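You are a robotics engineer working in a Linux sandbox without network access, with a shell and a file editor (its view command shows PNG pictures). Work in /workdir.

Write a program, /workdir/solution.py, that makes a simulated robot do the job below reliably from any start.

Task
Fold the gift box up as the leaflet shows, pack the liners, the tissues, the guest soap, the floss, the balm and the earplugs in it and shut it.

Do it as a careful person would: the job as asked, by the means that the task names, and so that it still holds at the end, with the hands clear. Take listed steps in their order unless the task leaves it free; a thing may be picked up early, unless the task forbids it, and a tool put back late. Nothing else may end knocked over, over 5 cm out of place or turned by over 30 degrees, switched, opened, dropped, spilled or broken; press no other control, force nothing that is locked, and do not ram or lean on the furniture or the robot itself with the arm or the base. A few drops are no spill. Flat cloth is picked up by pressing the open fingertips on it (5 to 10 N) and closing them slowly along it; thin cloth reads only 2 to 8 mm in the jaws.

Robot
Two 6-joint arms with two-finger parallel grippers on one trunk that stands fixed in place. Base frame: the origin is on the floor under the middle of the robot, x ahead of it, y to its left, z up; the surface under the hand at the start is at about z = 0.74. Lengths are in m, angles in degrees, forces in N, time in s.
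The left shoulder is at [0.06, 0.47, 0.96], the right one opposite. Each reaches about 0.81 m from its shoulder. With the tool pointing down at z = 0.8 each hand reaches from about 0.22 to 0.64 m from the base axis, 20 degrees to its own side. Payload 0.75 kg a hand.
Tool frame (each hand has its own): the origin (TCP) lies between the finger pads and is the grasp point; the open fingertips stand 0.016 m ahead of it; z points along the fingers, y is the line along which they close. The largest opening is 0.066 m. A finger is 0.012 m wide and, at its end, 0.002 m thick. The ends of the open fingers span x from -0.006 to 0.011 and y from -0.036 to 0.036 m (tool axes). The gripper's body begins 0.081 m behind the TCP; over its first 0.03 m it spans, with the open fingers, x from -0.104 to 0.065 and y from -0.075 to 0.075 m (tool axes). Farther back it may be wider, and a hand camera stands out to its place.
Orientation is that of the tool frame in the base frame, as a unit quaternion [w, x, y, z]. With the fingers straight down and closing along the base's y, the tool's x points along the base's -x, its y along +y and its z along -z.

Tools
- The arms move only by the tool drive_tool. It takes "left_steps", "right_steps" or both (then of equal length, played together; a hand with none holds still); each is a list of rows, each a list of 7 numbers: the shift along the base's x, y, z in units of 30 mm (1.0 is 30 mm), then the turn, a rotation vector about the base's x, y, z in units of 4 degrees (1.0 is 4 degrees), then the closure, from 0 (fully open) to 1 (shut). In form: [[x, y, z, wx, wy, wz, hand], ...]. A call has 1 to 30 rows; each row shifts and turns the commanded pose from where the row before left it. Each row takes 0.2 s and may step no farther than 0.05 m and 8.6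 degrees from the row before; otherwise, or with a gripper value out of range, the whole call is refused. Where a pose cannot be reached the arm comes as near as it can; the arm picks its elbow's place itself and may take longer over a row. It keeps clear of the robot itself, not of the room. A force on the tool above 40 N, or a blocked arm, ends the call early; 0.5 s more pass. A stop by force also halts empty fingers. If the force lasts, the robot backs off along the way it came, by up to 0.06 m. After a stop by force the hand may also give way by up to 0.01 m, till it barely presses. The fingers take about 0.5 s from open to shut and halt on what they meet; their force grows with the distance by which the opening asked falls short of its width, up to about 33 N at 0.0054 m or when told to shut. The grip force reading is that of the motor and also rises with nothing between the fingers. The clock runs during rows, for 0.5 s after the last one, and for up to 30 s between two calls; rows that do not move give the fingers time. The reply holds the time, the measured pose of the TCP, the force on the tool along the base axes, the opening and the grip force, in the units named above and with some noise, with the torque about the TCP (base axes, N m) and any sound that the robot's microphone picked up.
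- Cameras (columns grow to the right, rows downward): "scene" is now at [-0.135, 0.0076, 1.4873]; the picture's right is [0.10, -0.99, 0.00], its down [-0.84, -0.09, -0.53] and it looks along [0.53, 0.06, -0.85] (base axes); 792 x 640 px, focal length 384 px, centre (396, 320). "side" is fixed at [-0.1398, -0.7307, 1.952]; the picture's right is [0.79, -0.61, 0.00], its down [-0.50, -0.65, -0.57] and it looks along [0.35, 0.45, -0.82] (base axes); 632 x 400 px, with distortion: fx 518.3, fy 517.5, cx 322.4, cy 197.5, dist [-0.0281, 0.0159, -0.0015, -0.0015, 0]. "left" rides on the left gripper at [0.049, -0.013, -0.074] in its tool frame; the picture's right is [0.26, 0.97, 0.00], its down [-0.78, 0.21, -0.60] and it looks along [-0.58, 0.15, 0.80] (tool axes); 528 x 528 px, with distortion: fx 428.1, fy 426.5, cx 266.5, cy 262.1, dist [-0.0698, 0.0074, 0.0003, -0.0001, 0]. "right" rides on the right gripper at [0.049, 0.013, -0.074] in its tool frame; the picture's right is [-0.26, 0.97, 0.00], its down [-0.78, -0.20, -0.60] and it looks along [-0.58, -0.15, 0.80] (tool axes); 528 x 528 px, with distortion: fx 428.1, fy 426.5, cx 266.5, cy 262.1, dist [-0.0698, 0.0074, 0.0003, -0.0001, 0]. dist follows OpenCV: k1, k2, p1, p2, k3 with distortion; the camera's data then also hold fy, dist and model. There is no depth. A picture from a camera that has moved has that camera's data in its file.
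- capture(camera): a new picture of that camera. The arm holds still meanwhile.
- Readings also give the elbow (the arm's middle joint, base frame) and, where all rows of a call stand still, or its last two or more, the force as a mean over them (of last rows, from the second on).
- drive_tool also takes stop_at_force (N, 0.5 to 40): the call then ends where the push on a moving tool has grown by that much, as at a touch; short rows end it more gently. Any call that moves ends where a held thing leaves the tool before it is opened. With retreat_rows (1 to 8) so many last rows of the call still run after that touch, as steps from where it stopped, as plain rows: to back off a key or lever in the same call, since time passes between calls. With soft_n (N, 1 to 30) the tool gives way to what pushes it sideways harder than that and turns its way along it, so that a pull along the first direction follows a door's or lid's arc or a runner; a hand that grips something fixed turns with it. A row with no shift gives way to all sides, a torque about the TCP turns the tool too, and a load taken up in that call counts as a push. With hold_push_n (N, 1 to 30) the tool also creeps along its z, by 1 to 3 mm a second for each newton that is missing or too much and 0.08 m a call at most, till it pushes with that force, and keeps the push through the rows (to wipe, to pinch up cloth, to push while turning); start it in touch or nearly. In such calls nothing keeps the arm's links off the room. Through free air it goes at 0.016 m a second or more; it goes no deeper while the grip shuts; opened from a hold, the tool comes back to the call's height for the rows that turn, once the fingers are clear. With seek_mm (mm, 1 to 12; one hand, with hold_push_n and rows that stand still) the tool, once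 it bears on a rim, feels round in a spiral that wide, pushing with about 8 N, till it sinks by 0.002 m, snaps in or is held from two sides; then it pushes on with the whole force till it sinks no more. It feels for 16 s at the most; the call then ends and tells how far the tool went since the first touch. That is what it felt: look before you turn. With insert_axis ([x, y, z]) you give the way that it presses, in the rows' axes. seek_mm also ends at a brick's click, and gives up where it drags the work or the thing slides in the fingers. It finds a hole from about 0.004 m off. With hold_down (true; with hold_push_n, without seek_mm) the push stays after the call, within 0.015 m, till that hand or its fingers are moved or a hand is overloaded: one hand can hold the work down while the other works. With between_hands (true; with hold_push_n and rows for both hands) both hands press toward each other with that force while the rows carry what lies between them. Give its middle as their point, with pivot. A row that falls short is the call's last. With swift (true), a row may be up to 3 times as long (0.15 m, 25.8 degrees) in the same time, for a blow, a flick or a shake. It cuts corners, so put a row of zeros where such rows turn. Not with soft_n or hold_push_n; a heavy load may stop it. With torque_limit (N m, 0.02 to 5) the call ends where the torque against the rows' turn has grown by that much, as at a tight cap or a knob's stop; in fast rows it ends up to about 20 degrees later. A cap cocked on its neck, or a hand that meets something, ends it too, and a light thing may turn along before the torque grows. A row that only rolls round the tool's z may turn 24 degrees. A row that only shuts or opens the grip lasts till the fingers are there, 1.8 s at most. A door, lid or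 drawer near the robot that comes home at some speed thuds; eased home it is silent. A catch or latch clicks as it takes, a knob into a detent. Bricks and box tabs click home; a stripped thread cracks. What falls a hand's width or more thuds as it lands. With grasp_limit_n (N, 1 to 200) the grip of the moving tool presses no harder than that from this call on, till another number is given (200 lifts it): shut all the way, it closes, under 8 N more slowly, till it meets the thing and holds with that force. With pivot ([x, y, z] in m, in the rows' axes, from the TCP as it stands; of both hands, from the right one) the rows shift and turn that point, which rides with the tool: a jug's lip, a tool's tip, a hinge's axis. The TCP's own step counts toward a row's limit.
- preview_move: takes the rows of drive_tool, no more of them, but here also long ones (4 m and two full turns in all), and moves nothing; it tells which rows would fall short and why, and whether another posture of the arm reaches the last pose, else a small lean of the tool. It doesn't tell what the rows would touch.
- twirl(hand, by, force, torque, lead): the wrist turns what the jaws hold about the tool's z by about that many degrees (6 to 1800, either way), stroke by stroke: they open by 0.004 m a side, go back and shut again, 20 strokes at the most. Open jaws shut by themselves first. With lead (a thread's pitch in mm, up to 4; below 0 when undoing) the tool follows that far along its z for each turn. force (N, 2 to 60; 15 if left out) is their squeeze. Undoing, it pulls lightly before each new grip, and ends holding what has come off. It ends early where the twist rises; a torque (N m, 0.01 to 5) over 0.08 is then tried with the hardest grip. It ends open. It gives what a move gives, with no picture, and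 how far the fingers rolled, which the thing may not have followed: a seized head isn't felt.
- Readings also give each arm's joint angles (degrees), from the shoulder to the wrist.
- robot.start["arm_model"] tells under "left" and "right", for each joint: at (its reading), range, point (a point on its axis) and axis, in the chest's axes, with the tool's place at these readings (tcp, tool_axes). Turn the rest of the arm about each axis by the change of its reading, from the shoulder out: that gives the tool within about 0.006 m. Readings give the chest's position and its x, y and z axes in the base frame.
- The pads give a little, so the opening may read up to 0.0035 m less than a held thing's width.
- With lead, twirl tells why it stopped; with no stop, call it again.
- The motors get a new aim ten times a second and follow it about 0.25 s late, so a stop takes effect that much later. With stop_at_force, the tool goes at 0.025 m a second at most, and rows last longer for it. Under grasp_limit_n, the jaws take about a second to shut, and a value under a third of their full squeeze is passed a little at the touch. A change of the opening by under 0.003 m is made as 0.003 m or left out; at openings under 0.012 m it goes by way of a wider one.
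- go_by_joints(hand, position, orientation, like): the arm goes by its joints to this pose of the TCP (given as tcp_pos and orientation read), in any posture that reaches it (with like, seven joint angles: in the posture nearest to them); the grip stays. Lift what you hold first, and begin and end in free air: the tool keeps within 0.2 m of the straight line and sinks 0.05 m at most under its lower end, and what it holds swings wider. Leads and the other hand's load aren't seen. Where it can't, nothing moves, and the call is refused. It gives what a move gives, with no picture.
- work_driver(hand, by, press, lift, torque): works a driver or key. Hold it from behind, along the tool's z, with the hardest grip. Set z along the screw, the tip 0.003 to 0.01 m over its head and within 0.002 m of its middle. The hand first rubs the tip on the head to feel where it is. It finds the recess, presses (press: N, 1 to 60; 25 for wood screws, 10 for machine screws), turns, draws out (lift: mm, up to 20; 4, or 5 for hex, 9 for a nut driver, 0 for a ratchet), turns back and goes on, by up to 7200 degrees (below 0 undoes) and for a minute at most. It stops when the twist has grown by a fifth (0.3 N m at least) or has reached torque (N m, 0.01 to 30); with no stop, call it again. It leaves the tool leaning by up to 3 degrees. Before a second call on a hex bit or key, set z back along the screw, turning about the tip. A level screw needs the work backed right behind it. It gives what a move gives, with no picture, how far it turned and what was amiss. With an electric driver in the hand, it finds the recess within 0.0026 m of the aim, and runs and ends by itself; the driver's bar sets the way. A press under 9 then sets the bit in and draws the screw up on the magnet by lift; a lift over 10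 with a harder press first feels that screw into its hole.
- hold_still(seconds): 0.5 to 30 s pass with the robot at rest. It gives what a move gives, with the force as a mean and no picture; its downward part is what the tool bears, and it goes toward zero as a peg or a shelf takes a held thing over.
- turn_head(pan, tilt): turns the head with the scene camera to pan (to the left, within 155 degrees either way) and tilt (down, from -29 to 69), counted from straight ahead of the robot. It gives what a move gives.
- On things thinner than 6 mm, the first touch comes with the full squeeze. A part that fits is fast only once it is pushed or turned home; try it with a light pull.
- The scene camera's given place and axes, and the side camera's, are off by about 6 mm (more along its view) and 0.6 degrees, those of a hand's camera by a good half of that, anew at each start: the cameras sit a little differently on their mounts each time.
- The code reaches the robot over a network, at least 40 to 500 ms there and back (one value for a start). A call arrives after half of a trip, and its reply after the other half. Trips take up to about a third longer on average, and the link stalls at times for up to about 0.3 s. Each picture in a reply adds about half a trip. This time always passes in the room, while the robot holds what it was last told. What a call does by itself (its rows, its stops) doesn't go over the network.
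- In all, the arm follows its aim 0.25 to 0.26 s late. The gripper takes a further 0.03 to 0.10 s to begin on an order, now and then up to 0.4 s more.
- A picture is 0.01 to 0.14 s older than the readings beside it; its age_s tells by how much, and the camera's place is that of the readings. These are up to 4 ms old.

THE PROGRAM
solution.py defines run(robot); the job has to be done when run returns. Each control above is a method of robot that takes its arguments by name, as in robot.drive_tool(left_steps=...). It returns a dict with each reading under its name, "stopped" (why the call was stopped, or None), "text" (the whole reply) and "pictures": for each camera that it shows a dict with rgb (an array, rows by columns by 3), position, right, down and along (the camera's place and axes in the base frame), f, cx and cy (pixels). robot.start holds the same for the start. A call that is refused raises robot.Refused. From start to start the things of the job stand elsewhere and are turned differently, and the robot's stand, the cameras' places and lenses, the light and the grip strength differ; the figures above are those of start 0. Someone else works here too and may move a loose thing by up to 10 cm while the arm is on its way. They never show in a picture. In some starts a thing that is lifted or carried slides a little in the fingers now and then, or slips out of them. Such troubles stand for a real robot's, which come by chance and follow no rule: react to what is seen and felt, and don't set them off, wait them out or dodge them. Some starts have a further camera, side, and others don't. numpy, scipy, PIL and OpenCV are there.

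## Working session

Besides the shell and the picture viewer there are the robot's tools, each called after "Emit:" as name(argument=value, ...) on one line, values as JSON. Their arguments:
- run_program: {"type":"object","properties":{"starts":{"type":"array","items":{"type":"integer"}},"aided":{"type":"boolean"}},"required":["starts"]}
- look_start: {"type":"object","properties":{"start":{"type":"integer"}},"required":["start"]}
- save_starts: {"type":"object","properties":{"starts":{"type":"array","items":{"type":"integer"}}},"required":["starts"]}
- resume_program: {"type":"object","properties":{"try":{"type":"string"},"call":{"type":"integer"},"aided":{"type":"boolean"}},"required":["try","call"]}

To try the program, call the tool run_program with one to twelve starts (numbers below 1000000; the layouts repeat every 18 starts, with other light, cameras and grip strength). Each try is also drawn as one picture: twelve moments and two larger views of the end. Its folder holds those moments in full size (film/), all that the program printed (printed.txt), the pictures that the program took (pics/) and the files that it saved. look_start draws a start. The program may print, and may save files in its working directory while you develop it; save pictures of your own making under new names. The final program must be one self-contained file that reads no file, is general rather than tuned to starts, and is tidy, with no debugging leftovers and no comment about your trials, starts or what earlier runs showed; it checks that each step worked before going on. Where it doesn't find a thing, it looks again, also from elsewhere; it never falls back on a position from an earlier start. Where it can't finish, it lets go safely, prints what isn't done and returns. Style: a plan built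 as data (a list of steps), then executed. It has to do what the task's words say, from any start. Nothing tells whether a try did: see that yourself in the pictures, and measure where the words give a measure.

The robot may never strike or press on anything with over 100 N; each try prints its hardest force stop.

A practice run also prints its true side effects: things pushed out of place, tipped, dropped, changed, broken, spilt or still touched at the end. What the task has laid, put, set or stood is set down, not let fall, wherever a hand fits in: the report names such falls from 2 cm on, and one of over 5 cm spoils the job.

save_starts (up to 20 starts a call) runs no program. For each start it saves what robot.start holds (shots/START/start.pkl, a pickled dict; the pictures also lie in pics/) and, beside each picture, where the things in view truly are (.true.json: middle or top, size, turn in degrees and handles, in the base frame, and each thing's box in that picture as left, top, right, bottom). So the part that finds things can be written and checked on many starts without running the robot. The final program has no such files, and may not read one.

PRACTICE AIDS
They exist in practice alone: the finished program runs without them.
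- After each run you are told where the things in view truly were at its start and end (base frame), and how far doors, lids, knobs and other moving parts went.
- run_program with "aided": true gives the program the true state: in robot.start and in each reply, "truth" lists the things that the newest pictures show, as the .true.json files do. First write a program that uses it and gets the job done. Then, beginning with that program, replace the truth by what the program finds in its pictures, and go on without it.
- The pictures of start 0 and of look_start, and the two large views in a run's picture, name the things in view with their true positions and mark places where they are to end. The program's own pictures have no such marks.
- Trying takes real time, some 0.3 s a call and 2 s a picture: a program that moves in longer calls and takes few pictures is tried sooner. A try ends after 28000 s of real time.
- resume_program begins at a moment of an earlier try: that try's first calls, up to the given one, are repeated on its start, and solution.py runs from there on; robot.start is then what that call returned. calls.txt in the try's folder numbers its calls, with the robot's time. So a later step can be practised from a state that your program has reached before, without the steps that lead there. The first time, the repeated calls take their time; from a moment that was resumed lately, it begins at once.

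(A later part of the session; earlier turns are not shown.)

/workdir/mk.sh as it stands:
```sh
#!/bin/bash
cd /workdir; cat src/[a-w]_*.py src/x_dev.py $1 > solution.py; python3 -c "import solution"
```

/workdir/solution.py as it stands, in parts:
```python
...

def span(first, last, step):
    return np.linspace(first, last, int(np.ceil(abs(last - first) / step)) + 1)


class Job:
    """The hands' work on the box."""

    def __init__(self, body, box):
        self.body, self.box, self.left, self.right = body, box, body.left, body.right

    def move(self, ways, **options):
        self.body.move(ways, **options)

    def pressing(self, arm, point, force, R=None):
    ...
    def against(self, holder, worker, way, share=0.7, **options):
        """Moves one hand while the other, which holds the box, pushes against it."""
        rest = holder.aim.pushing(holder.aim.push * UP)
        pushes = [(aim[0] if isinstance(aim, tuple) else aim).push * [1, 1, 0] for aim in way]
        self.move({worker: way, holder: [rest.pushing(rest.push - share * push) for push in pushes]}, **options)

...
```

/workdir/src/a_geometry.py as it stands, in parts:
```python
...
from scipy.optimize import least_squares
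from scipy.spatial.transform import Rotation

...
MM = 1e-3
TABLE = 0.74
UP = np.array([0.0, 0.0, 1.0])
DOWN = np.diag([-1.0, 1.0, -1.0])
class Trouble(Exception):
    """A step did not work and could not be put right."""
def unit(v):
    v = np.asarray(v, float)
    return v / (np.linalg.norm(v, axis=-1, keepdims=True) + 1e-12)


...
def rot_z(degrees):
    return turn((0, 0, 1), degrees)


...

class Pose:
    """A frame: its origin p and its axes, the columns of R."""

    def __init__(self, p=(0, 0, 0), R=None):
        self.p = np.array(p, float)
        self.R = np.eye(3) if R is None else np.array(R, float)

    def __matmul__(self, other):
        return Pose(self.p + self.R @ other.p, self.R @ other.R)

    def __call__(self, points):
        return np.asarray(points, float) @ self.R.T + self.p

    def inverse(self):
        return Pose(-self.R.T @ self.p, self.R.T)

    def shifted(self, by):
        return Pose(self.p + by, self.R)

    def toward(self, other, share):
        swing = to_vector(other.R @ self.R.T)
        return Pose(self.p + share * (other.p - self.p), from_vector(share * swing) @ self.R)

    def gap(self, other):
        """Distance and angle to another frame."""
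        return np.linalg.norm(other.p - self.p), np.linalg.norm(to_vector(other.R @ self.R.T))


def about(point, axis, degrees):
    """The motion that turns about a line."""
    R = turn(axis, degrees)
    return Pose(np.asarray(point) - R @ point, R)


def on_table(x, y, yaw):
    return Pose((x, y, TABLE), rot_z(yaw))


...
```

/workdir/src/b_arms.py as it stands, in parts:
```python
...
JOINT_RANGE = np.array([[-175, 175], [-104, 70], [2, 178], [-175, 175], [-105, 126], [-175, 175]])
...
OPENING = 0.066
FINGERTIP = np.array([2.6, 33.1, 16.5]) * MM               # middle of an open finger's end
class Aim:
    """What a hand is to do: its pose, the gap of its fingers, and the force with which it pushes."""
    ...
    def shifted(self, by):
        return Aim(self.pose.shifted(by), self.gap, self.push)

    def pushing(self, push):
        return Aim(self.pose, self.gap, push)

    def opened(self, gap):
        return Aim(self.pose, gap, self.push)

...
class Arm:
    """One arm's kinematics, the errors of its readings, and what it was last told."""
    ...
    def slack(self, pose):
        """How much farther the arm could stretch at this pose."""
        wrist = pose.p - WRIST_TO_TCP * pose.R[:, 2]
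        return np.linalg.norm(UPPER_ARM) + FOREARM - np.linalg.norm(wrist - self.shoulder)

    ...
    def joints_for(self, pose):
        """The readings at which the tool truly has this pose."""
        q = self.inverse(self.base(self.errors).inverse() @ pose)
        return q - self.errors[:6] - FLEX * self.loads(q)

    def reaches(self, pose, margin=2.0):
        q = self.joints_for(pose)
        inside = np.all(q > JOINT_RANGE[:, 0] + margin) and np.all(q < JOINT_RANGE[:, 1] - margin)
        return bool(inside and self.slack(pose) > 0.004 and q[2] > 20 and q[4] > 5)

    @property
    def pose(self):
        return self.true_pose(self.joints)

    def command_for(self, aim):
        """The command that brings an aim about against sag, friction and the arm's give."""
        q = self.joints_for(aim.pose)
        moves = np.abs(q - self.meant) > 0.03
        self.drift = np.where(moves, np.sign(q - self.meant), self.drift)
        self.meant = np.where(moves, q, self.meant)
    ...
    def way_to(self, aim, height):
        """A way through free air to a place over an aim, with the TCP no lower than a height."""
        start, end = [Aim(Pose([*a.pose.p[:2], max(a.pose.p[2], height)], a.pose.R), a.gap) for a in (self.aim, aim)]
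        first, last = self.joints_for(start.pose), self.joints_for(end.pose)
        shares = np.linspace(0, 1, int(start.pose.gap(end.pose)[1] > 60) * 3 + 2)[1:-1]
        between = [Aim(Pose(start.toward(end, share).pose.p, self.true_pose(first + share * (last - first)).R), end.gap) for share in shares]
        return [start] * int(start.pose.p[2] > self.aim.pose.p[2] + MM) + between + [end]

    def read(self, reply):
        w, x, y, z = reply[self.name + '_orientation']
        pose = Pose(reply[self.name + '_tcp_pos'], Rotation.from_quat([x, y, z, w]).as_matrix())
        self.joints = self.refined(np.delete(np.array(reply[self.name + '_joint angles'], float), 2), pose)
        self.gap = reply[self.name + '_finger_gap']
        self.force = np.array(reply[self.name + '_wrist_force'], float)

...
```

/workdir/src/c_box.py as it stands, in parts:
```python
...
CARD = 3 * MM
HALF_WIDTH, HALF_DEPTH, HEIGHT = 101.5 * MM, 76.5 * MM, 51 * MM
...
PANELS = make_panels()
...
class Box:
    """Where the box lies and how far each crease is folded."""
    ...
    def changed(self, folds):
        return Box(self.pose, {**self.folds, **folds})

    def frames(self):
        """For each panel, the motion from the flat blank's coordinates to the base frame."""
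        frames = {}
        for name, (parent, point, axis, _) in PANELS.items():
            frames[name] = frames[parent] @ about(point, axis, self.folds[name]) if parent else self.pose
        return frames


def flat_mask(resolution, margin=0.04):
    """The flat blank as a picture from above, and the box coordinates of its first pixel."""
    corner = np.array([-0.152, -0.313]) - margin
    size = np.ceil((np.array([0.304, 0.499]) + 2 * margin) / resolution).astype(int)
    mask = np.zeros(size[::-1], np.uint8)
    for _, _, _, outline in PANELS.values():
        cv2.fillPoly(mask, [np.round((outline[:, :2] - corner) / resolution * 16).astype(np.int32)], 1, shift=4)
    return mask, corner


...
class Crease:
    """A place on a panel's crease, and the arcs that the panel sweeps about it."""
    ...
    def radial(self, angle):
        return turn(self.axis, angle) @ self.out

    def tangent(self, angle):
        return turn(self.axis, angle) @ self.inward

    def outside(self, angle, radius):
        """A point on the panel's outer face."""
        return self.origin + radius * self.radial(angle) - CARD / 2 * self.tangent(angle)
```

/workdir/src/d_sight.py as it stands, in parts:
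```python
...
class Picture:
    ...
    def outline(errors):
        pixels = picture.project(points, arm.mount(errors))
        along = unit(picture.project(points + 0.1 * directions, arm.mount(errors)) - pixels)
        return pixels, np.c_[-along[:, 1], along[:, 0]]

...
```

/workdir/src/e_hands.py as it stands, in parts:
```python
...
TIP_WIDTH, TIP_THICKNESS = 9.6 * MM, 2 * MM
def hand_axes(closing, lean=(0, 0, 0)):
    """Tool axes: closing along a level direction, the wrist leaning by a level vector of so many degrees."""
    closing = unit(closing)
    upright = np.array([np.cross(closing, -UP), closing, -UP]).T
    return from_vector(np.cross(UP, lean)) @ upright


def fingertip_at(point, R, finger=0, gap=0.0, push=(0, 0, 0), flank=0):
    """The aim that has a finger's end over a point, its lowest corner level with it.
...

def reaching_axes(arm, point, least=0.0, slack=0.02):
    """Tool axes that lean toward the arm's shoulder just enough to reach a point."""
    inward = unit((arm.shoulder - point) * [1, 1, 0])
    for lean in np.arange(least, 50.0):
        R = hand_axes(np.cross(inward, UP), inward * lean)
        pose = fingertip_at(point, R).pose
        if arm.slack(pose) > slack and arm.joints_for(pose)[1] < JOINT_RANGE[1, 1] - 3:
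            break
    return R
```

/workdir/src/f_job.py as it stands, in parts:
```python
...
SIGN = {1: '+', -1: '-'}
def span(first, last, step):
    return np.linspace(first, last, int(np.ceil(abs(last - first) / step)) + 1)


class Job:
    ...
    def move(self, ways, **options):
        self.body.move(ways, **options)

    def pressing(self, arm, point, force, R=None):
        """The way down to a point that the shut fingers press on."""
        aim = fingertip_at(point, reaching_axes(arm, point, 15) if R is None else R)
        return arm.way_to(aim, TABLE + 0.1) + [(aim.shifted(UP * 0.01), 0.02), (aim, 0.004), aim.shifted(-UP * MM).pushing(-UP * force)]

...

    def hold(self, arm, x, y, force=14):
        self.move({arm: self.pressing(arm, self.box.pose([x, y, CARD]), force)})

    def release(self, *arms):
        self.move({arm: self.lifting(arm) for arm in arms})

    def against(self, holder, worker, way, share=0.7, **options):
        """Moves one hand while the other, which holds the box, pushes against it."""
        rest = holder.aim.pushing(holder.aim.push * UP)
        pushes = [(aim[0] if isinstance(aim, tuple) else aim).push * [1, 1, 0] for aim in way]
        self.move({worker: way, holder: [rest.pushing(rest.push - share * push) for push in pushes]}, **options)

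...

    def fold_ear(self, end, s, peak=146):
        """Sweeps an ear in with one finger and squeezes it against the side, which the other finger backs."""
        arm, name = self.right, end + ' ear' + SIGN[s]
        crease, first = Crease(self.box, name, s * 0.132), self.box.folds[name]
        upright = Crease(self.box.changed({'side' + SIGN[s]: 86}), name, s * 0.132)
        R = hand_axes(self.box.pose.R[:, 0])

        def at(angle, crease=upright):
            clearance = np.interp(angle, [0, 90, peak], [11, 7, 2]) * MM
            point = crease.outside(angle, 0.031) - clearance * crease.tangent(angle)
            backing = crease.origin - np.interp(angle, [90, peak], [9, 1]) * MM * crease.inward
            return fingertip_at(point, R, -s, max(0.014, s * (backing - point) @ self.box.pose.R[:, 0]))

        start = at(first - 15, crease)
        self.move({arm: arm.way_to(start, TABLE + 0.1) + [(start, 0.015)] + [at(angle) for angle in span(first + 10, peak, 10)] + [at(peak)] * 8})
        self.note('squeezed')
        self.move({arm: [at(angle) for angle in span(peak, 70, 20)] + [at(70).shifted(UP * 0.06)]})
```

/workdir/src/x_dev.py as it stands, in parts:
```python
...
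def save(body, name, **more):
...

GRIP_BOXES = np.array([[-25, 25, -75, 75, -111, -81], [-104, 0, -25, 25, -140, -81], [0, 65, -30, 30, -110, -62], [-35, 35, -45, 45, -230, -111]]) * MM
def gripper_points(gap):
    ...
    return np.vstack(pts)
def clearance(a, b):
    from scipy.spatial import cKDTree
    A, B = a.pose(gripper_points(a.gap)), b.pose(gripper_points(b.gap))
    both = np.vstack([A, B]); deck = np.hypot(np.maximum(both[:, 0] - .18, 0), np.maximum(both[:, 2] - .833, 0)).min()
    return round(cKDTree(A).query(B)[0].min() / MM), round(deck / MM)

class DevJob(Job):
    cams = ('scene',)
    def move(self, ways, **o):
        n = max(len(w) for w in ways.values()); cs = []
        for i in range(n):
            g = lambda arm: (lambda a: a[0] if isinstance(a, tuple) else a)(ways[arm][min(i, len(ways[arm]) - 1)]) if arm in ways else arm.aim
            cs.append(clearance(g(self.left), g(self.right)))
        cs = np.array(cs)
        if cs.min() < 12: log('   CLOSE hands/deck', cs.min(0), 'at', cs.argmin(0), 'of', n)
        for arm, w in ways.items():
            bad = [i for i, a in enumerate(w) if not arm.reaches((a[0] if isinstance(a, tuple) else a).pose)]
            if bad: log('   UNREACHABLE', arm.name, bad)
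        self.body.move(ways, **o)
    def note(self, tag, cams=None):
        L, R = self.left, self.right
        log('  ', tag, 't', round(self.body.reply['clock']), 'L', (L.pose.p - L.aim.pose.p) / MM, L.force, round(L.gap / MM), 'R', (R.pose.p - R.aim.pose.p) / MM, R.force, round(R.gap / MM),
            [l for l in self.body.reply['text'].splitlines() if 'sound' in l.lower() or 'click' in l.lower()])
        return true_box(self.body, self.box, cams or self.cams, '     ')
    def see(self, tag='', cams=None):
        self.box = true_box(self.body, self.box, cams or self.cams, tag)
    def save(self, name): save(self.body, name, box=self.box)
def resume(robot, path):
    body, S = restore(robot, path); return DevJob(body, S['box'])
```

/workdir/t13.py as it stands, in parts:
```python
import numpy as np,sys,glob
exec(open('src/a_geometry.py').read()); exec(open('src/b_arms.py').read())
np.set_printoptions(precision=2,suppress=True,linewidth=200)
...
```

```bash
cd /workdir; python3 - <<'EOF'
s=open('src/f_job.py').read()
a=s.index("    def fold_ear")
s=s[:a]+'''    def fold_ear(self, end, s, peak=142):
        """Takes an ear's far end between the fingers, low down, and turns it well past square."""
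        arm, name = self.right, end + ' ear' + SIGN[s]
        crease, first = Crease(self.box, name, s * 0.111), self.box.folds[name]
        sense = crease.axis @ UP / abs(crease.axis @ UP)

        def at(angle, flip, gap=0.013, force=0.0):
            facing = unit(crease.tangent(angle - np.interp(angle, [60, 140], [0, 22])) * [1, 1, 0])
            R = hand_axes(facing * sense * flip)
            return fingertip_at(crease.outside(angle, 0.048), R, -sense * flip, gap, force * crease.tangent(angle))

        flip = next((f for f in (1, -1) if arm.follows([at(angle, f) for angle in span(first, peak, 10)])), 1)
        start = at(first, flip, 0.03).shifted(-9 * MM * crease.tangent(first))
        top = start.shifted((crease.axis * sense) * 0.045)
        self.move({arm: arm.way_to(top, TABLE + 0.1) + [top, (start, 0.012)]})
        for a, b in ((first, 50), (50, 100), (100, peak)):
            self.against(self.left, arm, [at(angle, flip, force=np.interp(angle, [0, 140], [0.5, 3])) for angle in span(a, b, 6.4)])
            self.note('turned')
        end = at(65, flip, 0.03).shifted(-9 * MM * crease.tangent(65))
        self.against(self.left, arm, [at(angle, flip) for angle in span(peak, 85, 10)] + [end, end.shifted(UP * 0.07)])
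'''
s=s.replace('''    def pressing(self, arm, point, force, R=None):
        """The way down to a point that the shut fingers press on."""
        aim = fingertip_at(point, reaching_axes(arm, point, 15) if R is None else R)''','''    def pressing(self, arm, point, force, R=None, gap=0.0):
        """The way down to a point that the fingers press on."""
        aim = fingertip_at(point, reaching_axes(arm, point, 15) if R is None else R, gap=gap)''')
s=s.replace('''    def hold(self, arm, x, y, force=14):
        self.move({arm: self.pressing(arm, self.box.pose([x, y, CARD]), force)})''','''    def hold(self, arm, x, y, force=18):
        self.move({arm: self.pressing(arm, self.box.pose([x, y, CARD]), force, gap=0.06)})''')
open('src/f_job.py','w').write(s)
s=open('src/b_arms.py').read()
s=s.replace("""    @property
    def pose(self):""","""    def follows(self, aims):
        \"\"\"Whether the arm can go through these aims without turning its wrist over.\"\"\"
        rolls = [self.joints_for(aim.pose)[5] for aim in aims]
        return all(self.reaches(aim.pose) for aim in aims) and np.abs(np.diff(rolls)).max(initial=0) < 90

    @property
    def pose(self):""")
open('src/b_arms.py','w').write(s)
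EOF
cat > exp.py <<'EOF'
def run(robot):
    j=resume(robot,'026_start16/sides'); L,R=j.left,j.right
    j.cams=('scene','right')
    j.hold(L,0,.055)
    for s in (1,-1): j.fold_ear('back',s); j.see('ear')
    j.release(L); j.see(); j.save('back')
    for s in (1,-1): 
        j.hold(L,-s*.055,.158); j.fold_ear('front',s); j.release(L); j.see('ear')
    j.save('ears')
EOF
./mk.sh exp.py
```

```text
(no output)
```

Emit:
resume_program(try="026_start16", call=132, aided=true)

```text
start 16: the program crashed; ended at 416 s after 46 calls; force stops 0; side effects: none; picture: runs/027_start16/film.png
truly, at the start (base frame, m): gift box middle [0.339, -0.138, 0.741], turned -178.0 degrees; liners middle [0.446, 0.136, 0.757], turned -178.0 degrees; gift box inside top [0.339, -0.139, 0.743], turned -178.0 degrees; tissues middle [0.365, 0.212, 0.757], turned -174.0 degrees; guest soap middle [0.444, 0.214, 0.754], turned 178.0 degrees; floss middle [0.29, 0.132, 0.752], turned 87.0 degrees; balm middle [0.368, 0.134, 0.753], turned 102.0 degrees; earplugs middle [0.288, 0.21, 0.756], turned -176.0 degrees; gift box front wall middle [0.336, -0.036, 0.741], turned to -0.0 degrees (shut 90.0, open 0.0); gift box wall top middle [0.336, -0.008, 0.741], turned to -0.0 degrees (shut 90.0, open 0.0); gift box inner wall middle [0.335, 0.02, 0.741], turned to -0.0 degrees (shut 90.0, open 0.0); gift box left front ear middle [0.463, -0.032, 0.741], turned to -0.0 degrees (shut 90.0, open 0.0); goods tray middle [0.367, 0.173, 0.746], turned 92.0 degrees; gift box right front ear middle [0.21, -0.039, 0.741], turned to -0.0 degrees (shut 90.0, open 0.0); gift box left side middle [0.466, -0.134, 0.741], turned to 0.0 degrees (shut 90.0, open 0.0); gift box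 right side middle [0.213, -0.141, 0.741], turned to 0.0 degrees (shut 90.0, open 0.0)
truly, at the end (base frame, m): gift box middle [0.351, -0.219, 0.742], turned -177.0 degrees; liners middle [0.446, 0.136, 0.757], turned -178.0 degrees; gift box inside top [0.351, -0.22, 0.743], turned -177.0 degrees; tissues middle [0.365, 0.212, 0.757], turned -174.0 degrees; guest soap middle [0.444, 0.214, 0.754], turned 178.0 degrees; floss middle [0.29, 0.132, 0.752], turned 87.0 degrees; balm middle [0.368, 0.134, 0.753], turned 102.0 degrees; earplugs middle [0.288, 0.21, 0.756], turned -176.0 degrees; gift box left front ear middle [0.428, -0.138, 0.774], turned to 83.2 degrees (shut 90.0, open 0.0); gift box inner wall middle [0.344, -0.061, 0.741], turned to 0.1 degrees (shut 90.0, open 0.0); gift box wall top middle [0.345, -0.089, 0.742], turned to -0.1 degrees (shut 90.0, open 0.0); gift box front wall middle [0.346, -0.117, 0.742], turned to 0.0 degrees (shut 90.0, open 0.0); gift box left side middle [0.46, -0.214, 0.766], turned to 73.2 degrees (shut 90.0, open 0.0); gift box right front ear middle [0.237, -0.121, 0.765], turned to -1.0 degrees (shut 90.0, open 0.0); gift box left back ear middle [0.437, -0.294, 0.773], turned to 77.7 degrees (shut 90.0, open 0.0); gift box right side middle [0.243, -0.224, 0.766], turned to 74.2 degrees (shut 90.0, open 0.0)
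truly, parts that move: gift box front wall turns from 90 (shut) to 0 (open) degrees: -0 at the start, -0.3 to 0.2 on the way, 0 at the end; gift box wall top turns from 90 (shut) to 0 (open) degrees: -0 at the start, -0.3 to -0 on the way, -0.1 at the end; gift box inner wall turns from 90 (shut) to 0 (open) degrees: -0 at the start, -0 to 0.3 on the way, 0.1 at the end; gift box left front ear turns from 90 (shut) to 0 (open) degrees: -0 at the start, -0.1 to 154.8 on the way, 83.2 at the end; gift box right front ear turns from 90 (shut) to 0 (open) degrees: -0 at the start, -1.1 to 0.1 on the way, -1 at the end; gift box left side turns from 90 (shut) to 0 (open) degrees: 0 at the start, 0 to 79.7 on the way, 73.2 at the end; gift box right side turns from 90 (shut) to 0 (open) degrees: 0 at the start, 0 to 136 on the way, 74.2 at the end; gift box lid turns from 90 (shut) to 0 (open) degrees: -0 at the start, -0 to -0 on the way, -0 at the end
Traceback (most recent call last):
  File "solution.py", line 940, in run
    j.hold(L,-s*.055,.158); j.fold_ear('front',s); j.release(L); j.see('ear')
    ~~~~~~^^^^^^^^^^^^^^^^
  File "solution.py", line 705, in hold
    self.move({arm: self.pressing(arm, self.box.pose([x, y, CARD]), force, gap=0.06)})
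    ~~~~~~~~~^^^^^^^^^^^^^^^^^^^^^^^^^^^^^^^^^^^^^^^^^^^^^^^^^^^^^^^^^^^^^^^^^^^^^^^^^
  File "solution.py", line 922, in move
    self.body.move(ways, **o)
    ~~~~~~~~~~~~~~^^^^^^^^^^^
  File "solution.py", line 323, in move
    raise Trouble('an arm was stopped: ' + str(reply['stopped'] or short[0]))
<run_path>.Trouble: an arm was stopped: left hand out of reach, approached as far as the arm can: row 2 (row 2: the arm would meet the other arm; short by 0.006 m and 0.0 degrees)
```

```bash
cd /workdir; ./lg | grep -v 'UNREACHABLE left'
```

```text
   turned t 356 L [-0.4 -2.  -0.5] [  8.5 -16.7  16.8] 60 R [1.1 0.4 2. ] [10.6  3.  -5.8] 13 []
      call 137 box [ 353.2 -223.3] 2.6 tilt 0 {'back ear+': 47.2, 'side+': 79.7}
   turned t 358 L [-0.4 -2.  -0.6] [ 3.2 -2.  18.4] 60 R [-0.1  1.2  1.7] [-7.7 -5.9  3.5] 13 []
      call 140 box [ 353.2 -223.3] 2.6 tilt 0 {'back ear+': 100.3, 'side+': 78.2, 'front ear-': -1.0}
   CLOSE hands/deck [ 5 66] at [7 0] of 8
   turned t 361 L [-0.5 -2.  -0.5] [ 8.6 -8.4 19.8] 60 R [2.2 1.5 2.1] [-9.5 -5.7  2.2] 13 []
      call 143 box [ 353.2 -223.1] 2.7 tilt 0 {'back ear+': 148.4, 'side+': 75.3, 'front ear-': -1.0}
   CLOSE hands/deck [ 5 66] at [0 0] of 9
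ear call 146 box [ 353.2 -223.1] 2.7 tilt 0 {'back ear+': 77.8, 'front ear-': -1.0, 'side+': 72.6, 'side-': 75.5}
   turned t 376 L [-0.5 -2.  -0.6] [ 5.3 -8.9 19. ] 60 R [0.7 1.8 1.3] [-7.3 -3.4  1.1] 13 []
      call 150 box [ 353.3 -223.1] 2.7 tilt 0 {'back ear-': 52.1, 'side-': 80.0, 'front ear-': -1.0}
   turned t 379 L [-0.4 -1.9 -0.5] [-4.5  9.2 18.5] 60 R [0.9 0.8 1.6] [-7.1 -6.9  2.9] 13 []
      call 153 box [ 353.3 -223.1] 2.7 tilt 0 {'back ear-': 97.7, 'side-': 78.0, 'front ear-': -1.0}
   CLOSE hands/deck [ 1 29] at [7 7] of 8
   turned t 381 L [-0.4 -2.1 -0.6] [ 0.2 -0.6 19.8] 60 R [ 5.2 -0.5  1.7] [10.5 -7.1  8.2] 13 []
      call 156 box [ 353.2 -223.1] 2.6 tilt 0 {'back ear-': 134.2, 'side-': 77.1, 'front ear-': -1.0}
   CLOSE hands/deck [ 1 29] at [0 0] of 9
ear call 159 box [ 353.2 -223.1] 2.7 tilt 0 {'back ear-': 71.3, 'front ear-': -1.0, 'side+': 72.6}
 call 162 box [ 351.2 -219.8] 2.7 tilt 0 {'back ear-': 71.2, 'side-': 74.2, 'front ear-': -1.0, 'side+': 72.6}
saved back at call 162
   CLOSE hands/deck [ 6 22] at [5 0] of 9
   turned t 401 L [-1.5  2.5 -0.6] [-1.   4.4 23.8] 60 R [2.7 0.9 2.2] [ 9.6 11.1 -5.7] 13 []
      call 167 box [ 351.2 -219.9] 2.6 tilt 0 {'front ear+': 49.0, 'front ear-': -1.0, 'side+': 77.4, 'side-': 74.2, 'back ear+': 77.7}
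   CLOSE hands/deck [ 4 22] at [1 0] of 9
   turned t 404 L [-1.4  2.5 -0.7] [ 1.7 -1.4 27.5] 60 R [ 3.4 -1.4  2.2] [10.1 11.  -5.2] 13 []
      call 170 box [ 351.3 -219.9] 2.7 tilt 0 {'front ear+': 110.4, 'side+': 76.6, 'front ear-': -1.0, 'back ear+': 77.7, 'side-': 74.2}
   CLOSE hands/deck [ 4 22] at [0 0] of 8
   turned t 407 L [-1.5  2.5 -0.6] [-2.7  9.9 23.1] 60 R [ 4.  -0.7  1.7] [-11.1  -4.7   3.8] 13 []
      call 173 box [ 351.3 -220. ] 2.7 tilt 0 {'front ear+': 154.8, 'side+': 76.1, 'front ear-': -1.0, 'back ear+': 77.7}
   CLOSE hands/deck [ 3 22] at [7 0] of 9
   CLOSE hands/deck [ 6 23] at [0 0] of 2
ear call 177 box [ 351.1 -218.9] 2.7 tilt 0 {'front ear+': 83.2, 'front ear-': -1.0, 'side+': 73.2, 'back ear+': 77.7, 'side-': 74.2}
   CLOSE hands/deck [  1 129] at [0 2] of 4
```

```bash
cd /workdir; python3 - <<'EOF'
s=open('src/a_geometry.py').read()
s=s.replace("from scipy.spatial.transform","from scipy.spatial import cKDTree\nfrom scipy.spatial.transform")
s=s.replace('''class Pose:''','''def span(first, last, step):
    return np.linspace(first, last, int(np.ceil(abs(last - first) / step)) + 1)


class Pose:''')
open('src/a_geometry.py','w').write(s)

s=open('src/c_box.py').read()
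s=s.replace('''def flat_mask(''','''def panel_points(outline, pitch=8 * MM):
    """Points all over a panel."""
    low, high = outline.min(0), outline.max(0)
    grid = np.stack(np.meshgrid(span(low[0], high[0], pitch), span(low[1], high[1], pitch), low[2]), -1).reshape(-1, 3)
    contour = (outline[:, :2] / MM).astype(np.float32)
    return grid[[cv2.pointPolygonTest(contour, tuple(point[:2] / MM), True) > -1 for point in grid]]


PANEL_POINTS = {name: panel_points(panel[3]) for name, panel in PANELS.items()}


def flat_mask(''')
s=s.replace('''        return frames

''','''        return frames

    def raised_points(self):
        points = np.vstack([frame(PANEL_POINTS[name]) for name, frame in self.frames().items()])
        return points[points[:, 2] > TABLE + 8 * MM]

''',1)
open('src/c_box.py','w').write(s)

s=open('src/e_hands.py').read()
s=s[:s.index('def reaching_axes')]+'''def reaching_axes(arm, point, least=0.0, swing=0.0, flip=1):
    """Tool axes that lean toward the arm's shoulder, or so many degrees beside it, just enough to reach a point."""
    inward = rot_z(swing) @ unit((arm.shoulder - point) * [1, 1, 0])
    for lean in np.arange(least, 50.0, 2.0):
        R = hand_axes(flip * np.cross(inward, UP), inward * lean)
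        pose = fingertip_at(point, R).pose
        if arm.slack(pose) > 0.02 and arm.joints_for(pose)[1] < JOINT_RANGE[1, 1] - 3:
            break
    return R


# The gripper's rail, depth camera, hand camera and wrist, as ranges along the tool's axes.
GRIPPER = np.array([[[-25, 25], [-75, 75], [-111, -81]], [[-104, 0], [-25, 25], [-140, -81]],
                    [[0, 65], [-30, 30], [-110, -62]], [[-35, 35], [-45, 45], [-230, -111]]]) * MM
GRIPPER_POINTS = np.vstack([np.stack(np.meshgrid(*[span(*extent, 0.015) for extent in part]), -1).reshape(-1, 3) for part in GRIPPER])
DECK_FRONT, DECK_TOP = 0.18, 0.833


def hand_points(aim):
    """Points all over a gripper and its fingers."""
    fingers = [[x, s * (aim.gap / 2 + y), FINGERTIP[2] - h] for h in np.arange(0, 0.098, 0.008) for s in (1, -1)
               for x in (max(-0.002 - 0.371 * h, -0.018), min(0.0074 + 0.2 * h, 0.018)) for y in (0, TIP_THICKNESS + 0.43 * h)]
    return aim.pose(np.vstack([GRIPPER_POINTS, fingers]))


def deck_clearance(points):
    return np.hypot(np.maximum(points[:, 0] - DECK_FRONT, 0), np.maximum(points[:, 2] - DECK_TOP, 0)).min()


def aim_of(leg):
    return leg[0] if isinstance(leg, tuple) else leg


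def holding_aim(arm, spots, other_way, card):
    """Of the ways to press on one of the spots with both fingertips, one that keeps clear of the other hand and the raised card."""
    other = cKDTree(np.vstack([hand_points(aim_of(leg)) for leg in other_way]))
    card = cKDTree(card) if len(card) else other
    best = (-np.inf, None)
    for rank, spot in enumerate(spots):
        for swing, flip, least, gap in itertools.product((0, -25, 25, -50, 50), (1, -1), (12, 24), (0.06, 0.035)):
            aim = fingertip_at(spot, reaching_axes(arm, spot, least, swing, flip), gap=gap)
            if not arm.follows([aim, aim.shifted(UP * 0.09)]):
                continue
            points = hand_points(aim)
            room = min(other.query(points, distance_upper_bound=0.04)[0].min() / 0.035,
                       card.query(np.vstack([points, points + UP * 0.03]), distance_upper_bound=0.02)[0].min() / 0.013,
                       deck_clearance(points) / 0.015, (points[:len(GRIPPER_POINTS), 2].min() - TABLE) / 0.03, 1.0)
            score = room - 0.03 * rank - 0.0005 * abs(swing) - 0.02 * (flip < 0) - 0.001 * least + 3 * gap
            if score > best[0]:
                best = (score, aim)
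    if best[1] is None:
        raise Trouble('the box cannot be held where it lies')
    return best[1]
'''
open('src/e_hands.py','w').write(s)
s=open('src/a_geometry.py').read()
open('src/a_geometry.py','w').write('import itertools\n\n'+s)

s=open('src/x_dev.py').read()
a=s.index('GRIP_BOXES'); b=s.index('class DevJob')
s=s[:a]+'''def clearance(a, b):
    A, B = hand_points(a), hand_points(b)
    return round(cKDTree(A).query(B)[0].min() / MM), round(deck_clearance(np.vstack([A, B])) / MM)

'''+s[b:]
open('src/x_dev.py','w').write(s)
EOF
cat > src/f_job.py <<'EOF'


# ------------------------------------------------------------------ folding

SIDE_WIDTH, INNER_WIDTH = 50.5 * MM, 49 * MM
SIGN = {1: '+', -1: '-'}
CLEAR = TABLE + 0.11        # a TCP this high passes over the walls


class Job:
    """The hands' work on the box."""

    def __init__(self, body, box):
        self.body, self.box, self.left, self.right = body, box, body.left, body.right

    def move(self, ways, **options):
        self.body.move(ways, **options)

    def other(self, arm):
        return self.left if arm is self.right else self.right

    @staticmethod
    def pressing(arm, aim, force, height=CLEAR):
        """The way down to an aim at which the fingers press."""
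        return arm.way_to(aim, height) + [(aim.shifted(UP * 0.01), 0.02), (aim, 0.004), aim.shifted(-UP * MM).pushing(-UP * force)]

    @staticmethod
    def lifting(arm, height=CLEAR):
        aim = arm.aim.pushing((0, 0, 0))
        return [(aim.shifted(UP * 0.01), 0.005), aim.shifted(UP * max(0.011, height - aim.pose.p[2]))]

    def stand_off(self, *arms, height=CLEAR):
        """Lifts hands off and takes them to their own sides."""
        self.move({arm: self.lifting(arm, height) for arm in arms})
        self.move({arm: arm.way_to(Aim(Pose((0.33, self.box.pose.p[1] + arm.side * 0.25, height + 0.04), DOWN), 0.04), height) for arm in arms})

    def hold(self, arm, spots, way, boxes=(), force=18):
        """Presses the box down at one of the spots, out of the way that the other hand will go."""
        card = np.vstack([box.raised_points() for box in (self.box, *boxes)])
        aim = holding_aim(arm, [self.box.pose([x * MM, y * MM, CARD]) for x, y in spots], way, card)
        self.move({arm: self.pressing(arm, aim, force)})

    def against(self, worker, way, share=0.7, **options):
        """Moves one hand while the other, which holds the box, pushes against it."""
        holder = self.other(worker)
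        rest = holder.aim.pushing(holder.aim.push * UP)
        counter = [rest.pushing(rest.push - share * aim_of(leg).push * [1, 1, 0]) for leg in way]
        self.move({worker: way, holder: counter}, **options)

    def drag(self, goal, spots):
        """Slides the box over the table under the hands."""
        axes = {arm: reaching_axes(arm, max(goal(spot), self.box.pose(spot), key=lambda p: np.linalg.norm(p - arm.shoulder)), 12)
                for arm, spot in spots.items()}
        self.move({arm: self.pressing(arm, fingertip_at(self.box.pose(spot), axes[arm]), 8) for arm, spot in spots.items()})
        ways = {arm: [] for arm in spots}
        for share in (0.1, 0.4, 0.7, 1.0):
            for arm, spot in spots.items():
                drag = 3 * unit(goal(spot) - self.box.pose(spot))
                ways[arm].append(fingertip_at(self.box.pose.toward(goal, share)(spot) - UP * MM, axes[arm], push=drag - 8 * UP))
        self.move(ways, step=0.01)
        self.box = Box(goal, self.box.folds)
        self.stand_off(*spots)

    def slide(self, arm, goal):
        """Slides the box under the hand that holds it."""
        motion = goal @ self.box.pose.inverse()
        push = arm.aim.push * UP * 0.6
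        self.move({arm: [arm.aim.pushing(push), Aim(motion @ arm.aim.pose, arm.aim.gap, push + 3 * unit(goal.p - self.box.pose.p))]}, step=0.01)
        self.move({arm: [arm.aim.pushing(push / 0.6)]})
        self.box = Box(goal, self.box.folds)

    def ear_way(self, end, s, peak=145):
        """Takes an ear's far end between the fingers, low down, and turns it well past square."""
        arm, name = self.right, end + ' ear' + SIGN[s]
        crease, first = Crease(self.box, name, s * 0.111), self.box.folds[name]
        sense = np.sign(crease.axis @ UP)

        def at(angle, flip, gap=0.013, force=0.0):
            facing = unit(crease.tangent(angle - np.interp(angle, [60, 140], [0, 22])) * [1, 1, 0])
            R = hand_axes(facing * sense * flip)
            return fingertip_at(crease.outside(angle, 0.048), R, -sense * flip, gap, force * crease.tangent(angle))

        flip = next((f for f in (1, -1) if arm.follows([at(angle, f) for angle in span(first, peak, 10)])), 1)
        start = at(first, flip, 0.03).shifted(-9 * MM * crease.tangent(first))
        last = at(65, flip, 0.03).shifted(-9 * MM * crease.tangent(65))
        return ([start.shifted(crease.axis * sense * 0.045), (start, 0.012)]
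                + [at(angle, flip, force=np.interp(angle, [0, 140], [0.5, 2])) for angle in span(first, peak, 6.4)] + [at(peak, flip, force=2)] * 4
                + [at(angle, flip) for angle in span(peak, 85, 10)] + [last, last.shifted(UP * 0.07)])

    def work(self, arm, way, height=CLEAR):
        self.move({arm: arm.way_to(aim_of(way[0]), height)})
        self.against(arm, way)

    def tilt_way(self, arm, name, s, along, peak=42):
        """Takes a side by its top and tips the floor up about the crease of a wall that the other hand keeps flat."""
        crease = Crease(self.box, name)
        R = hand_axes(self.box.pose.R[:, 0] * -arm.side, -crease.out * 24)
        grip = fingertip_at(self.box.frames()['side' + SIGN[s]]([s * 0.128, along, CARD / 2]), R, gap=0.036)
        back = [Aim(about(crease.origin, crease.axis, -angle) @ grip.pose, 0.0, UP * min(angle / 10, 2.5)) for angle in span(0, peak, 5)]
        return ([grip.shifted(UP * 0.05), (grip, 0.015)] + [grip.opened(0)] * 4 + back + [back[-1]] * 6
                + [aim.pushing((0, 0, 0)) for aim in back[::-1]] + [grip] * 3 + [grip.shifted(UP * 0.07)])

    def front_states(self, folds):
        return self.box.changed(dict(zip(('front', 'rim', 'inner'), folds)))

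    def raise_front_way(self):
        """Takes the front wall by the raised far edge of the inner wall and stands it up."""
        first = np.array([self.box.folds[name] for name in ('front', 'rim', 'inner')])
        forward = self.box.pose.R[:, 1]

        def at(share, beyond=0.0, firm=True):
            folds = first + share * (np.array([91, 35, 35]) - first)
            crease, slope = Crease(self.front_states(folds), 'inner'), folds.sum()
            if slope < 80:
                point = crease.outside(folds[2], INNER_WIDTH + beyond) - 12 * MM * UP
                point[2] = max(point[2], TABLE + MM)
            else:
                point = crease.outside(folds[2], INNER_WIDTH - 12 * MM) + beyond * forward
            force = np.interp(slope, [20, 160], [1, 3]) * crease.tangent(folds[2]) - np.interp(slope, [30, 70], [1.5, 0]) * crease.radial(folds[2])
            R = hand_axes(forward, forward * np.interp(slope, [40, 90], [8, 25]) - self.box.pose.R[:, 0] * 10)
            return fingertip_at(point, R, 1, np.interp(slope, [70, 120], [0.055, 0.02]), force * firm)

        start = at(0, 10 * MM, False)
        return ([start.shifted(UP * 0.03), (start, 0.01)] + [at(share) for share in span(0, 1, 0.05)] + [at(1)] * 6
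                + [at(share, 0, False) for share in span(1, 0.4, 0.1)] + [at(0.35, 0, False).shifted(UP * 0.03)])

    def roll_over_way(self):
        """Pushes the inner wall over with one finger while the other backs the front wall, then squeezes the two together."""
        first = np.array([self.box.folds[name] for name in ('front', 'rim', 'inner')])
        forward, across = self.box.pose.R[:, 1], self.box.pose.R[:, 0]

        def at(front, rolled):
            crease = Crease(self.front_states((front, rolled / 2, rolled / 2)), 'inner')
            point = crease.outside(rolled / 2, 0.037)
            lean = np.interp(rolled, [90, 160], [25, -2])
            backing = HALF_DEPTH + np.interp(rolled, [65, 90, 170, 180], [22, 2, 2, -2]) * MM
            gap = np.clip((backing - forward @ (point - self.box.pose.p)) / np.cos(np.radians(lean)), 0.02 if rolled < 90 else 0, OPENING)
            return fingertip_at(point, hand_axes(forward, forward * lean - across * 10), -1, gap, -UP * np.interp(rolled, [50, 90], [0, 3]))

        start = at(first[0], first[1:].sum()).shifted(forward * 0.015)
        rising = [at(first[0] + share * (88 - first[0]), first[1:].sum() + share * (65 - first[1:].sum())) for share in span(0, 1, 0.12)]
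        return [start.shifted(UP * 0.03), start] + rising + [at(90, rolled) for rolled in span(65, 180, 6)]
EOF
cat > exp.py <<'EOF'
def run(robot):
    j=resume(robot,'027_start16/back'); L,R=j.left,j.right
    j.cams=('scene','right'); j.stand_off(L,R)
    for s in (1,-1): 
        j.hold(L,[(-s*55,y) for y in (102,158)],j.ear_way('front',s)); j.work(R,j.ear_way('front',s)); j.stand_off(L,R); j.see('ear')
    j.save('ears')
    way=j.tilt_way(R,'front',1,-.045); j.hold(L,[(0,98),(0,105)],way); j.work(R,way[:18]); j.note('tilted'); j.against(R,way[18:]); j.stand_off(L,R); j.see('tilt'); j.save('tilt')
    j.cams=('scene',)
    way=j.raise_front_way(); j.hold(R,[(0,-30),(0,-45),(30,-40),(-30,-40)],way); j.work(L,way[:12]); j.note('raising'); j.against(L,way[12:28]); j.note('raised'); j.against(L,way[28:])
    j.stand_off(L,height=TABLE+.16); j.see('front'); j.slide(R,on_table(.335,-.13,0)); j.see('C'); j.save('C')
EOF
./mk.sh exp.py
```

```text
(no output)
```

Emit:
resume_program(try="027_start16", call=162, aided=true)

```text
start 16: the program crashed; ended at 439 s after 13 calls; force stops 0; side effects: care box front is still touched; care box right front ear is still touched; picture: runs/028_start16/film.png
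truly, at the start (base frame, m): gift box middle [0.339, -0.138, 0.741], turned -178.0 degrees; liners middle [0.446, 0.136, 0.757], turned -178.0 degrees; gift box inside top [0.339, -0.139, 0.743], turned -178.0 degrees; tissues middle [0.365, 0.212, 0.757], turned -174.0 degrees; guest soap middle [0.444, 0.214, 0.754], turned 178.0 degrees; floss middle [0.29, 0.132, 0.752], turned 87.0 degrees; balm middle [0.368, 0.134, 0.753], turned 102.0 degrees; earplugs middle [0.288, 0.21, 0.756], turned -176.0 degrees; gift box front wall middle [0.336, -0.036, 0.741], turned to -0.0 degrees (shut 90.0, open 0.0); gift box wall top middle [0.336, -0.008, 0.741], turned to -0.0 degrees (shut 90.0, open 0.0); gift box inner wall middle [0.335, 0.02, 0.741], turned to -0.0 degrees (shut 90.0, open 0.0); gift box left front ear middle [0.463, -0.032, 0.741], turned to -0.0 degrees (shut 90.0, open 0.0); goods tray middle [0.367, 0.173, 0.746], turned 92.0 degrees; gift box right front ear middle [0.21, -0.039, 0.741], turned to -0.0 degrees (shut 90.0, open 0.0); gift box left side middle [0.466, -0.134, 0.741], turned to 0.0 degrees (shut 90.0, open 0.0); gift box right side middle [0.213, -0.141, 0.741], turned to 0.0 degrees (shut 90.0, open 0.0)
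truly, at the end (base frame, m): gift box middle [0.351, -0.218, 0.742], turned -177.0 degrees; liners middle [0.446, 0.136, 0.757], turned -178.0 degrees; gift box inside top [0.351, -0.219, 0.743], turned -177.0 degrees; tissues middle [0.365, 0.212, 0.757], turned -174.0 degrees; guest soap middle [0.444, 0.214, 0.754], turned 178.0 degrees; floss middle [0.29, 0.132, 0.752], turned 87.0 degrees; balm middle [0.368, 0.134, 0.753], turned 102.0 degrees; earplugs middle [0.288, 0.21, 0.756], turned -176.0 degrees; gift box right front ear middle [0.251, -0.121, 0.767], turned to 18.8 degrees (shut 90.0, open 0.0); gift box left front ear middle [0.429, -0.136, 0.774], turned to 80.2 degrees (shut 90.0, open 0.0); gift box front wall middle [0.346, -0.116, 0.741], turned to -0.0 degrees (shut 90.0, open 0.0); gift box wall top middle [0.345, -0.088, 0.742], turned to 0.4 degrees (shut 90.0, open 0.0); gift box inner wall middle [0.344, -0.06, 0.742], turned to 0.1 degrees (shut 90.0, open 0.0); gift box right side middle [0.247, -0.223, 0.766], turned to 82.9 degrees (shut 90.0, open 0.0); gift box left back ear middle [0.438, -0.293, 0.774], turned to 77.6 degrees (shut 90.0, open 0.0); gift box right back ear middle [0.277, -0.303, 0.77], turned to 71.1 degrees (shut 90.0, open 0.0)
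truly, parts that move: gift box front wall turns from 90 (shut) to 0 (open) degrees: -0 at the start, -0.2 to 0.1 on the way, -0 at the end; gift box wall top turns from 90 (shut) to 0 (open) degrees: -0 at the start, -0.2 to 0.4 on the way, 0.4 at the end; gift box inner wall turns from 90 (shut) to 0 (open) degrees: -0 at the start, -0 to 0.2 on the way, 0.1 at the end; gift box left front ear turns from 90 (shut) to 0 (open) degrees: -0 at the start, -0.1 to 131.5 on the way, 80.2 at the end; gift box right front ear turns from 90 (shut) to 0 (open) degrees: -0 at the start, -1.1 to 19.5 on the way, 18.8 at the end; gift box left side turns from 90 (shut) to 0 (open) degrees: 0 at the start, 0 to 79.7 on the way, 71.4 at the end; gift box right side turns from 90 (shut) to 0 (open) degrees: 0 at the start, 0 to 82.9 on the way, 82.9 at the end; gift box lid turns from 90 (shut) to 0 (open) degrees: 0 at the start, 0 to 0 on the way, -0 at the end
Traceback (most recent call last):
  File "solution.py", line 1022, in run
    j.hold(L,[(-s*55,y) for y in (102,158)],j.ear_way('front',s)); j.work(R,j.ear_way('front',s)); j.stand_off(L,R); j.see('ear')
                                                                   ~~~~~~^^^^^^^^^^^^^^^^^^^^^^^^
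  File "solution.py", line 831, in work
    self.against(arm, way)
    ~~~~~~~~~~~~^^^^^^^^^^
  File "solution.py", line 787, in against
    self.move({worker: way, holder: counter}, **options)
    ~~~~~~~~~^^^^^^^^^^^^^^^^^^^^^^^^^^^^^^^^^^^^^^^^^^^
  File "solution.py", line 1007, in move
    self.body.move(ways, **o)
    ~~~~~~~~~~~~~~^^^^^^^^^^^
  File "solution.py", line 330, in move
    raise Trouble('an arm was stopped: ' + str(reply['stopped'] or short[0]))
<run_path>.Trouble: an arm was stopped: stopped in row 16 (left hand): the arm was blocked (hand on the other arm); the commanded pose is now the measured one
```

```bash
cd /workdir; ./lg
```

```text
ear call 172 box [ 351.  -216.8] 2.7 tilt 0 {}
   CLOSE hands/deck [ 1 10] at [3 1] of 39
```

```bash
cd /workdir; python3 - <<'EOF'
s=open('src/e_hands.py').read()
a=s.index('def holding_aim')
s=s[:a]+'''def holding_aim(arm, spots, other_way, card):
    """Of the ways to press with both fingertips on one of the spots, each given with the widest gap
    that it allows, one that keeps clear of the other hand and the raised card."""
    other = cKDTree(np.vstack([hand_points(aim_of(leg)) for leg in other_way]))
    card = cKDTree(card) if len(card) else other
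    best = (-np.inf, None)
    for rank, (spot, gap) in enumerate(spots):
        for swing, flip, least in itertools.product((0, -15, 15, -30, 30, -50, 50), (1, -1), (12, 24, 36)):
            aim = fingertip_at(spot, reaching_axes(arm, spot, least, swing, flip), gap=gap)
            if not arm.follows([aim, aim.shifted(UP * 0.09)]):
                continue
            points = hand_points(aim)
            room = min(other.query(points, distance_upper_bound=0.04)[0].min() / 0.035,
                       card.query(np.vstack([points, points + UP * 0.03]), distance_upper_bound=0.02)[0].min() / 0.013,
                       deck_clearance(points) / 0.015, (points[:len(GRIPPER_POINTS), 2].min() - TABLE) / 0.025, 1.0)
            score = room - 0.03 * rank - 0.0005 * abs(swing) - 0.02 * (flip < 0) - 0.001 * least
            if score > best[0]:
                best = (score, aim)
    if best[0] < 0:
        raise Trouble('the box cannot be held where it lies')
    return best[1]
'''
open('src/e_hands.py','w').write(s)
s=open('src/f_job.py').read()
s=s.replace("[self.box.pose([x * MM, y * MM, CARD]) for x, y in spots]","[(self.box.pose([x * MM, y * MM, CARD]), gap * MM) for x, y, gap in spots]")
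open('src/f_job.py','w').write(s)
EOF
cat > off.py <<'EOF'
# offline harness
exec(''.join(open(f).read() for f in sorted(__import__('glob').glob('/workdir/src/[a-x]_*.py'))))
class FakeBody:
    def __init__(s):
        s.left,s.right=Arm('left'),Arm('right'); s.arms={'left':s.left,'right':s.right}
def ojob(x,y,yaw=0,folds={}): return Job(FakeBody(),Box(on_table(x,y,yaw),folds))
def report(tag,j,holder,spots,way,boxes=()):
    t=time.time(); card=np.vstack([b.raised_points() for b in (j.box,*boxes)]); w=j.other(holder)
    try: a=holding_aim(holder,[(j.box.pose([x*MM,y*MM,CARD]),g*MM) for x,y,g in spots],way,card)
    except Trouble as e: print(tag,e); return
    c=np.array([clearance(a,aim_of(l)) for l in way]); z=-a.pose.R[:,2]
    print(tag,'spot',j.box.pose.inverse()(a.pose([FINGERTIP[0],0,FINGERTIP[2]]))[:2]/MM,'lean %.0f az %.0f'%(np.degrees(np.arccos(z[2])),np.degrees(np.arctan2(z[1],z[0]))),'flip',np.sign(a.pose.R[:,0]@(z*[1,1,0])),'hands/deck',c.min(0),'card',round(cKDTree(card).query(hand_points(a))[0].min()/MM) if len(card) else 0,'unreach',[i for i,l in enumerate(way) if not w.reaches(aim_of(l).pose)],len(way),'%.1fs'%(time.time()-t))
EOF
cat > t20.py <<'EOF'
exec(open('off.py').read())
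for x,y,yaw in ((.355,-.22,0),(.355,-.235,4),(.345,-.2,-4),(.395,-.23,0)):
    j=ojob(x,y,yaw,{'side+':75,'side-':75})
    for s in (1,-1):
        report(f'back{s}',j,j.left,[(-s*20,55,60),(-s*30,102,60)],j.ear_way('back',s))
        report(f'front{s}',j,j.left,[(-s*55,158,60),(-s*72,165,35),(-s*85,170,8)],j.ear_way('front',s))
EOF
python3 t20.py
```

```text
back1 spot [-30. 102.] lean 24 az 114 flip 1.0 hands/deck [41 50] card 16 unreach [] 39 0.2s
front1 spot [-72. 165.] lean 36 az 98 flip 1.0 hands/deck [47 16] card 28 unreach [] 39 0.3s
back-1 spot [ 30. 102.] lean 36 az 134 flip 1.0 hands/deck [35 12] card 44 unreach [] 39 0.2s
front-1 spot [ 85. 170.] lean 36 az 76 flip -1.0 hands/deck [33 12] card 34 unreach [] 39 0.3s
back1 spot [-30. 102.] lean 22 az 98 flip 1.0 hands/deck [37 55] card 27 unreach [] 39 0.2s
front1 spot [-55. 158.] lean 36 az 98 flip -1.0 hands/deck [38 22] card 26 unreach [] 39 0.3s
back-1 spot [ 30. 102.] lean 32 az 88 flip -1.0 hands/deck [47 15] card 23 unreach [] 39 0.2s
front-1 spot [ 85. 170.] lean 36 az 75 flip -1.0 hands/deck [35 12] card 34 unreach [] 39 0.3s
back1 spot [-20.  55.] lean 24 az 129 flip -1.0 hands/deck [35 31] card 16 unreach [] 39 0.2s
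front1 spot [-85. 170.] lean 36 az 83 flip -1.0 hands/deck [24 23] card 35 unreach [] 39 0.3s
back-1 spot [ 30. 102.] lean 38 az 69 flip 1.0 hands/deck [37  3] card 14 unreach [] 39 0.2s
front-1 spot [ 85. 170.] lean 36 az 77 flip -1.0 hands/deck [33 12] card 35 unreach [] 39 0.4s
back1 spot [-30. 102.] lean 26 az 117 flip 1.0 hands/deck [46 85] card 14 unreach [] 39 0.3s
front1 spot [-72. 165.] lean 36 az 116 flip 1.0 hands/deck [46 35] card 23 unreach [] 39 0.3s
back-1 spot [ 30. 102.] lean 36 az 136 flip 1.0 hands/deck [36 43] card 44 unreach [] 39 0.3s
front-1 spot [ 85. 170.] lean 36 az 98 flip -1.0 hands/deck [16 43] card 36 unreach [] 39 0.3s
```

```bash
cd /workdir; python3 - <<'EOF'
s=open('src/f_job.py').read()
a=s.index("        def at(angle, flip, gap=0.013"); b=s.index("    def work(")
s=s[:a]+'''        def at(angle, lead, back=0.0, force=0.0):
            skew = max(lead - angle, -np.interp(angle, [60, 140], [0, 22]))
            R = hand_axes(sense * crease.tangent(angle + skew) * [1, 1, 0])
            point = crease.outside(angle, 0.046) - (back + abs(np.sin(np.radians(skew))) * TIP_WIDTH / 2) * crease.tangent(angle)
            return fingertip_at(point, R, -sense, 0.013 + 2 * back + 0.0002 * max(skew, 0), force * crease.tangent(angle))

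        leads = [lead for lead in np.arange(-40, 50, 3.0) if arm.follows([at(angle, lead, 9 * MM) for angle in span(first, peak, 10)])]
        if not leads:
            raise Trouble('an ear is out of reach')
        lead = leads[0]
        start, last = at(first, lead, 9 * MM), at(65, lead, 9 * MM)
        return ([start.shifted(crease.axis * sense * 0.045), (start, 0.012)]
                + [at(angle, lead, force=np.interp(angle, [0, 140], [0.5, 2])) for angle in span(first, peak, 6.4)] + [at(peak, lead, force=2)] * 4
                + [at(angle, lead) for angle in span(peak, 85, 10)] + [last, last.shifted(UP * 0.07)])

'''+s[b:]
s=s.replace("        lead = leads[0]\n","        lead = leads[0]; print('lead', lead)\n")
open('src/f_job.py','w').write(s)
EOF
sed -i 's/,(-s\*85,170,8)//' t20.py; python3 t20.py | grep -v back; sed -i "s/; print('lead', lead)//" src/f_job.py
python3 - <<'EOF'
s=open('/workdir/exp.py').read()
s=s.replace("[(-s*55,y) for y in (102,158)]","[(-s*55,158,60),(-s*72,165,35)]").replace("[(0,98),(0,105)]","[(0,100,50),(0,106,35)]").replace("[(0,-30),(0,-45),(30,-40),(-30,-40)]","[(0,-30,60),(0,-45,35),(30,-30,50),(-30,-30,50)]")
s=s.replace("027_start16/back","027_start16/back")
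open('/workdir/exp.py','w').write(s)
EOF
./mk.sh exp.py; cat > t21.py <<'EOF'
exec(open('off.py').read())
F={'side+':73,'side-':73,'front ear+':80,'front ear-':80,'back ear+':78,'back ear-':75}
j=ojob(.351,-.218,2.7,F)
report('tilt',j,j.left,[(0,100,50),(0,106,35)],j.tilt_way(j.right,'front',1,-.045))
S=[(0,-30,60),(0,-45,35),(30,-30,50),(-30,-30,50)]
j=ojob(.351,-.218,2.7,{**F,'front':17}); report('raise',j,j.right,S,j.raise_front_way())
j=ojob(.335,-.13,0,{**F,'front':45,'rim':12,'inner':12}); report('roll',j,j.right,S,j.roll_over_way())
EOF
python3 t21.py
```

```text
tilt spot [  0. 100.] lean 20 az 101 flip -1.0 hands/deck [49 81] card 14 unreach [] 36 0.2s
raise spot [  0. -30.] lean 36 az -113 flip -1.0 hands/deck [33 66] card 13 unreach [18, 19, 20, 21, 22, 23, 24, 25, 26, 27, 28, 29, 30, 31] 37 0.3s
roll spot [  0. -45.] lean 36 az -118 flip -1.0 hands/deck [18 43] card 8 unreach [] 33 0.3sTraceback (most recent call last):
  File "/workdir/t20.py", line 5, in <module>
    report(f'back{s}',j,j.left,[(-s*20,55,60),(-s*30,102,60)],j.ear_way('back',s))
                                                              ~~~~~~~~~^^^^^^^^^^
  File "<string>", line 826, in ear_way
Trouble: an ear is out of reach
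```

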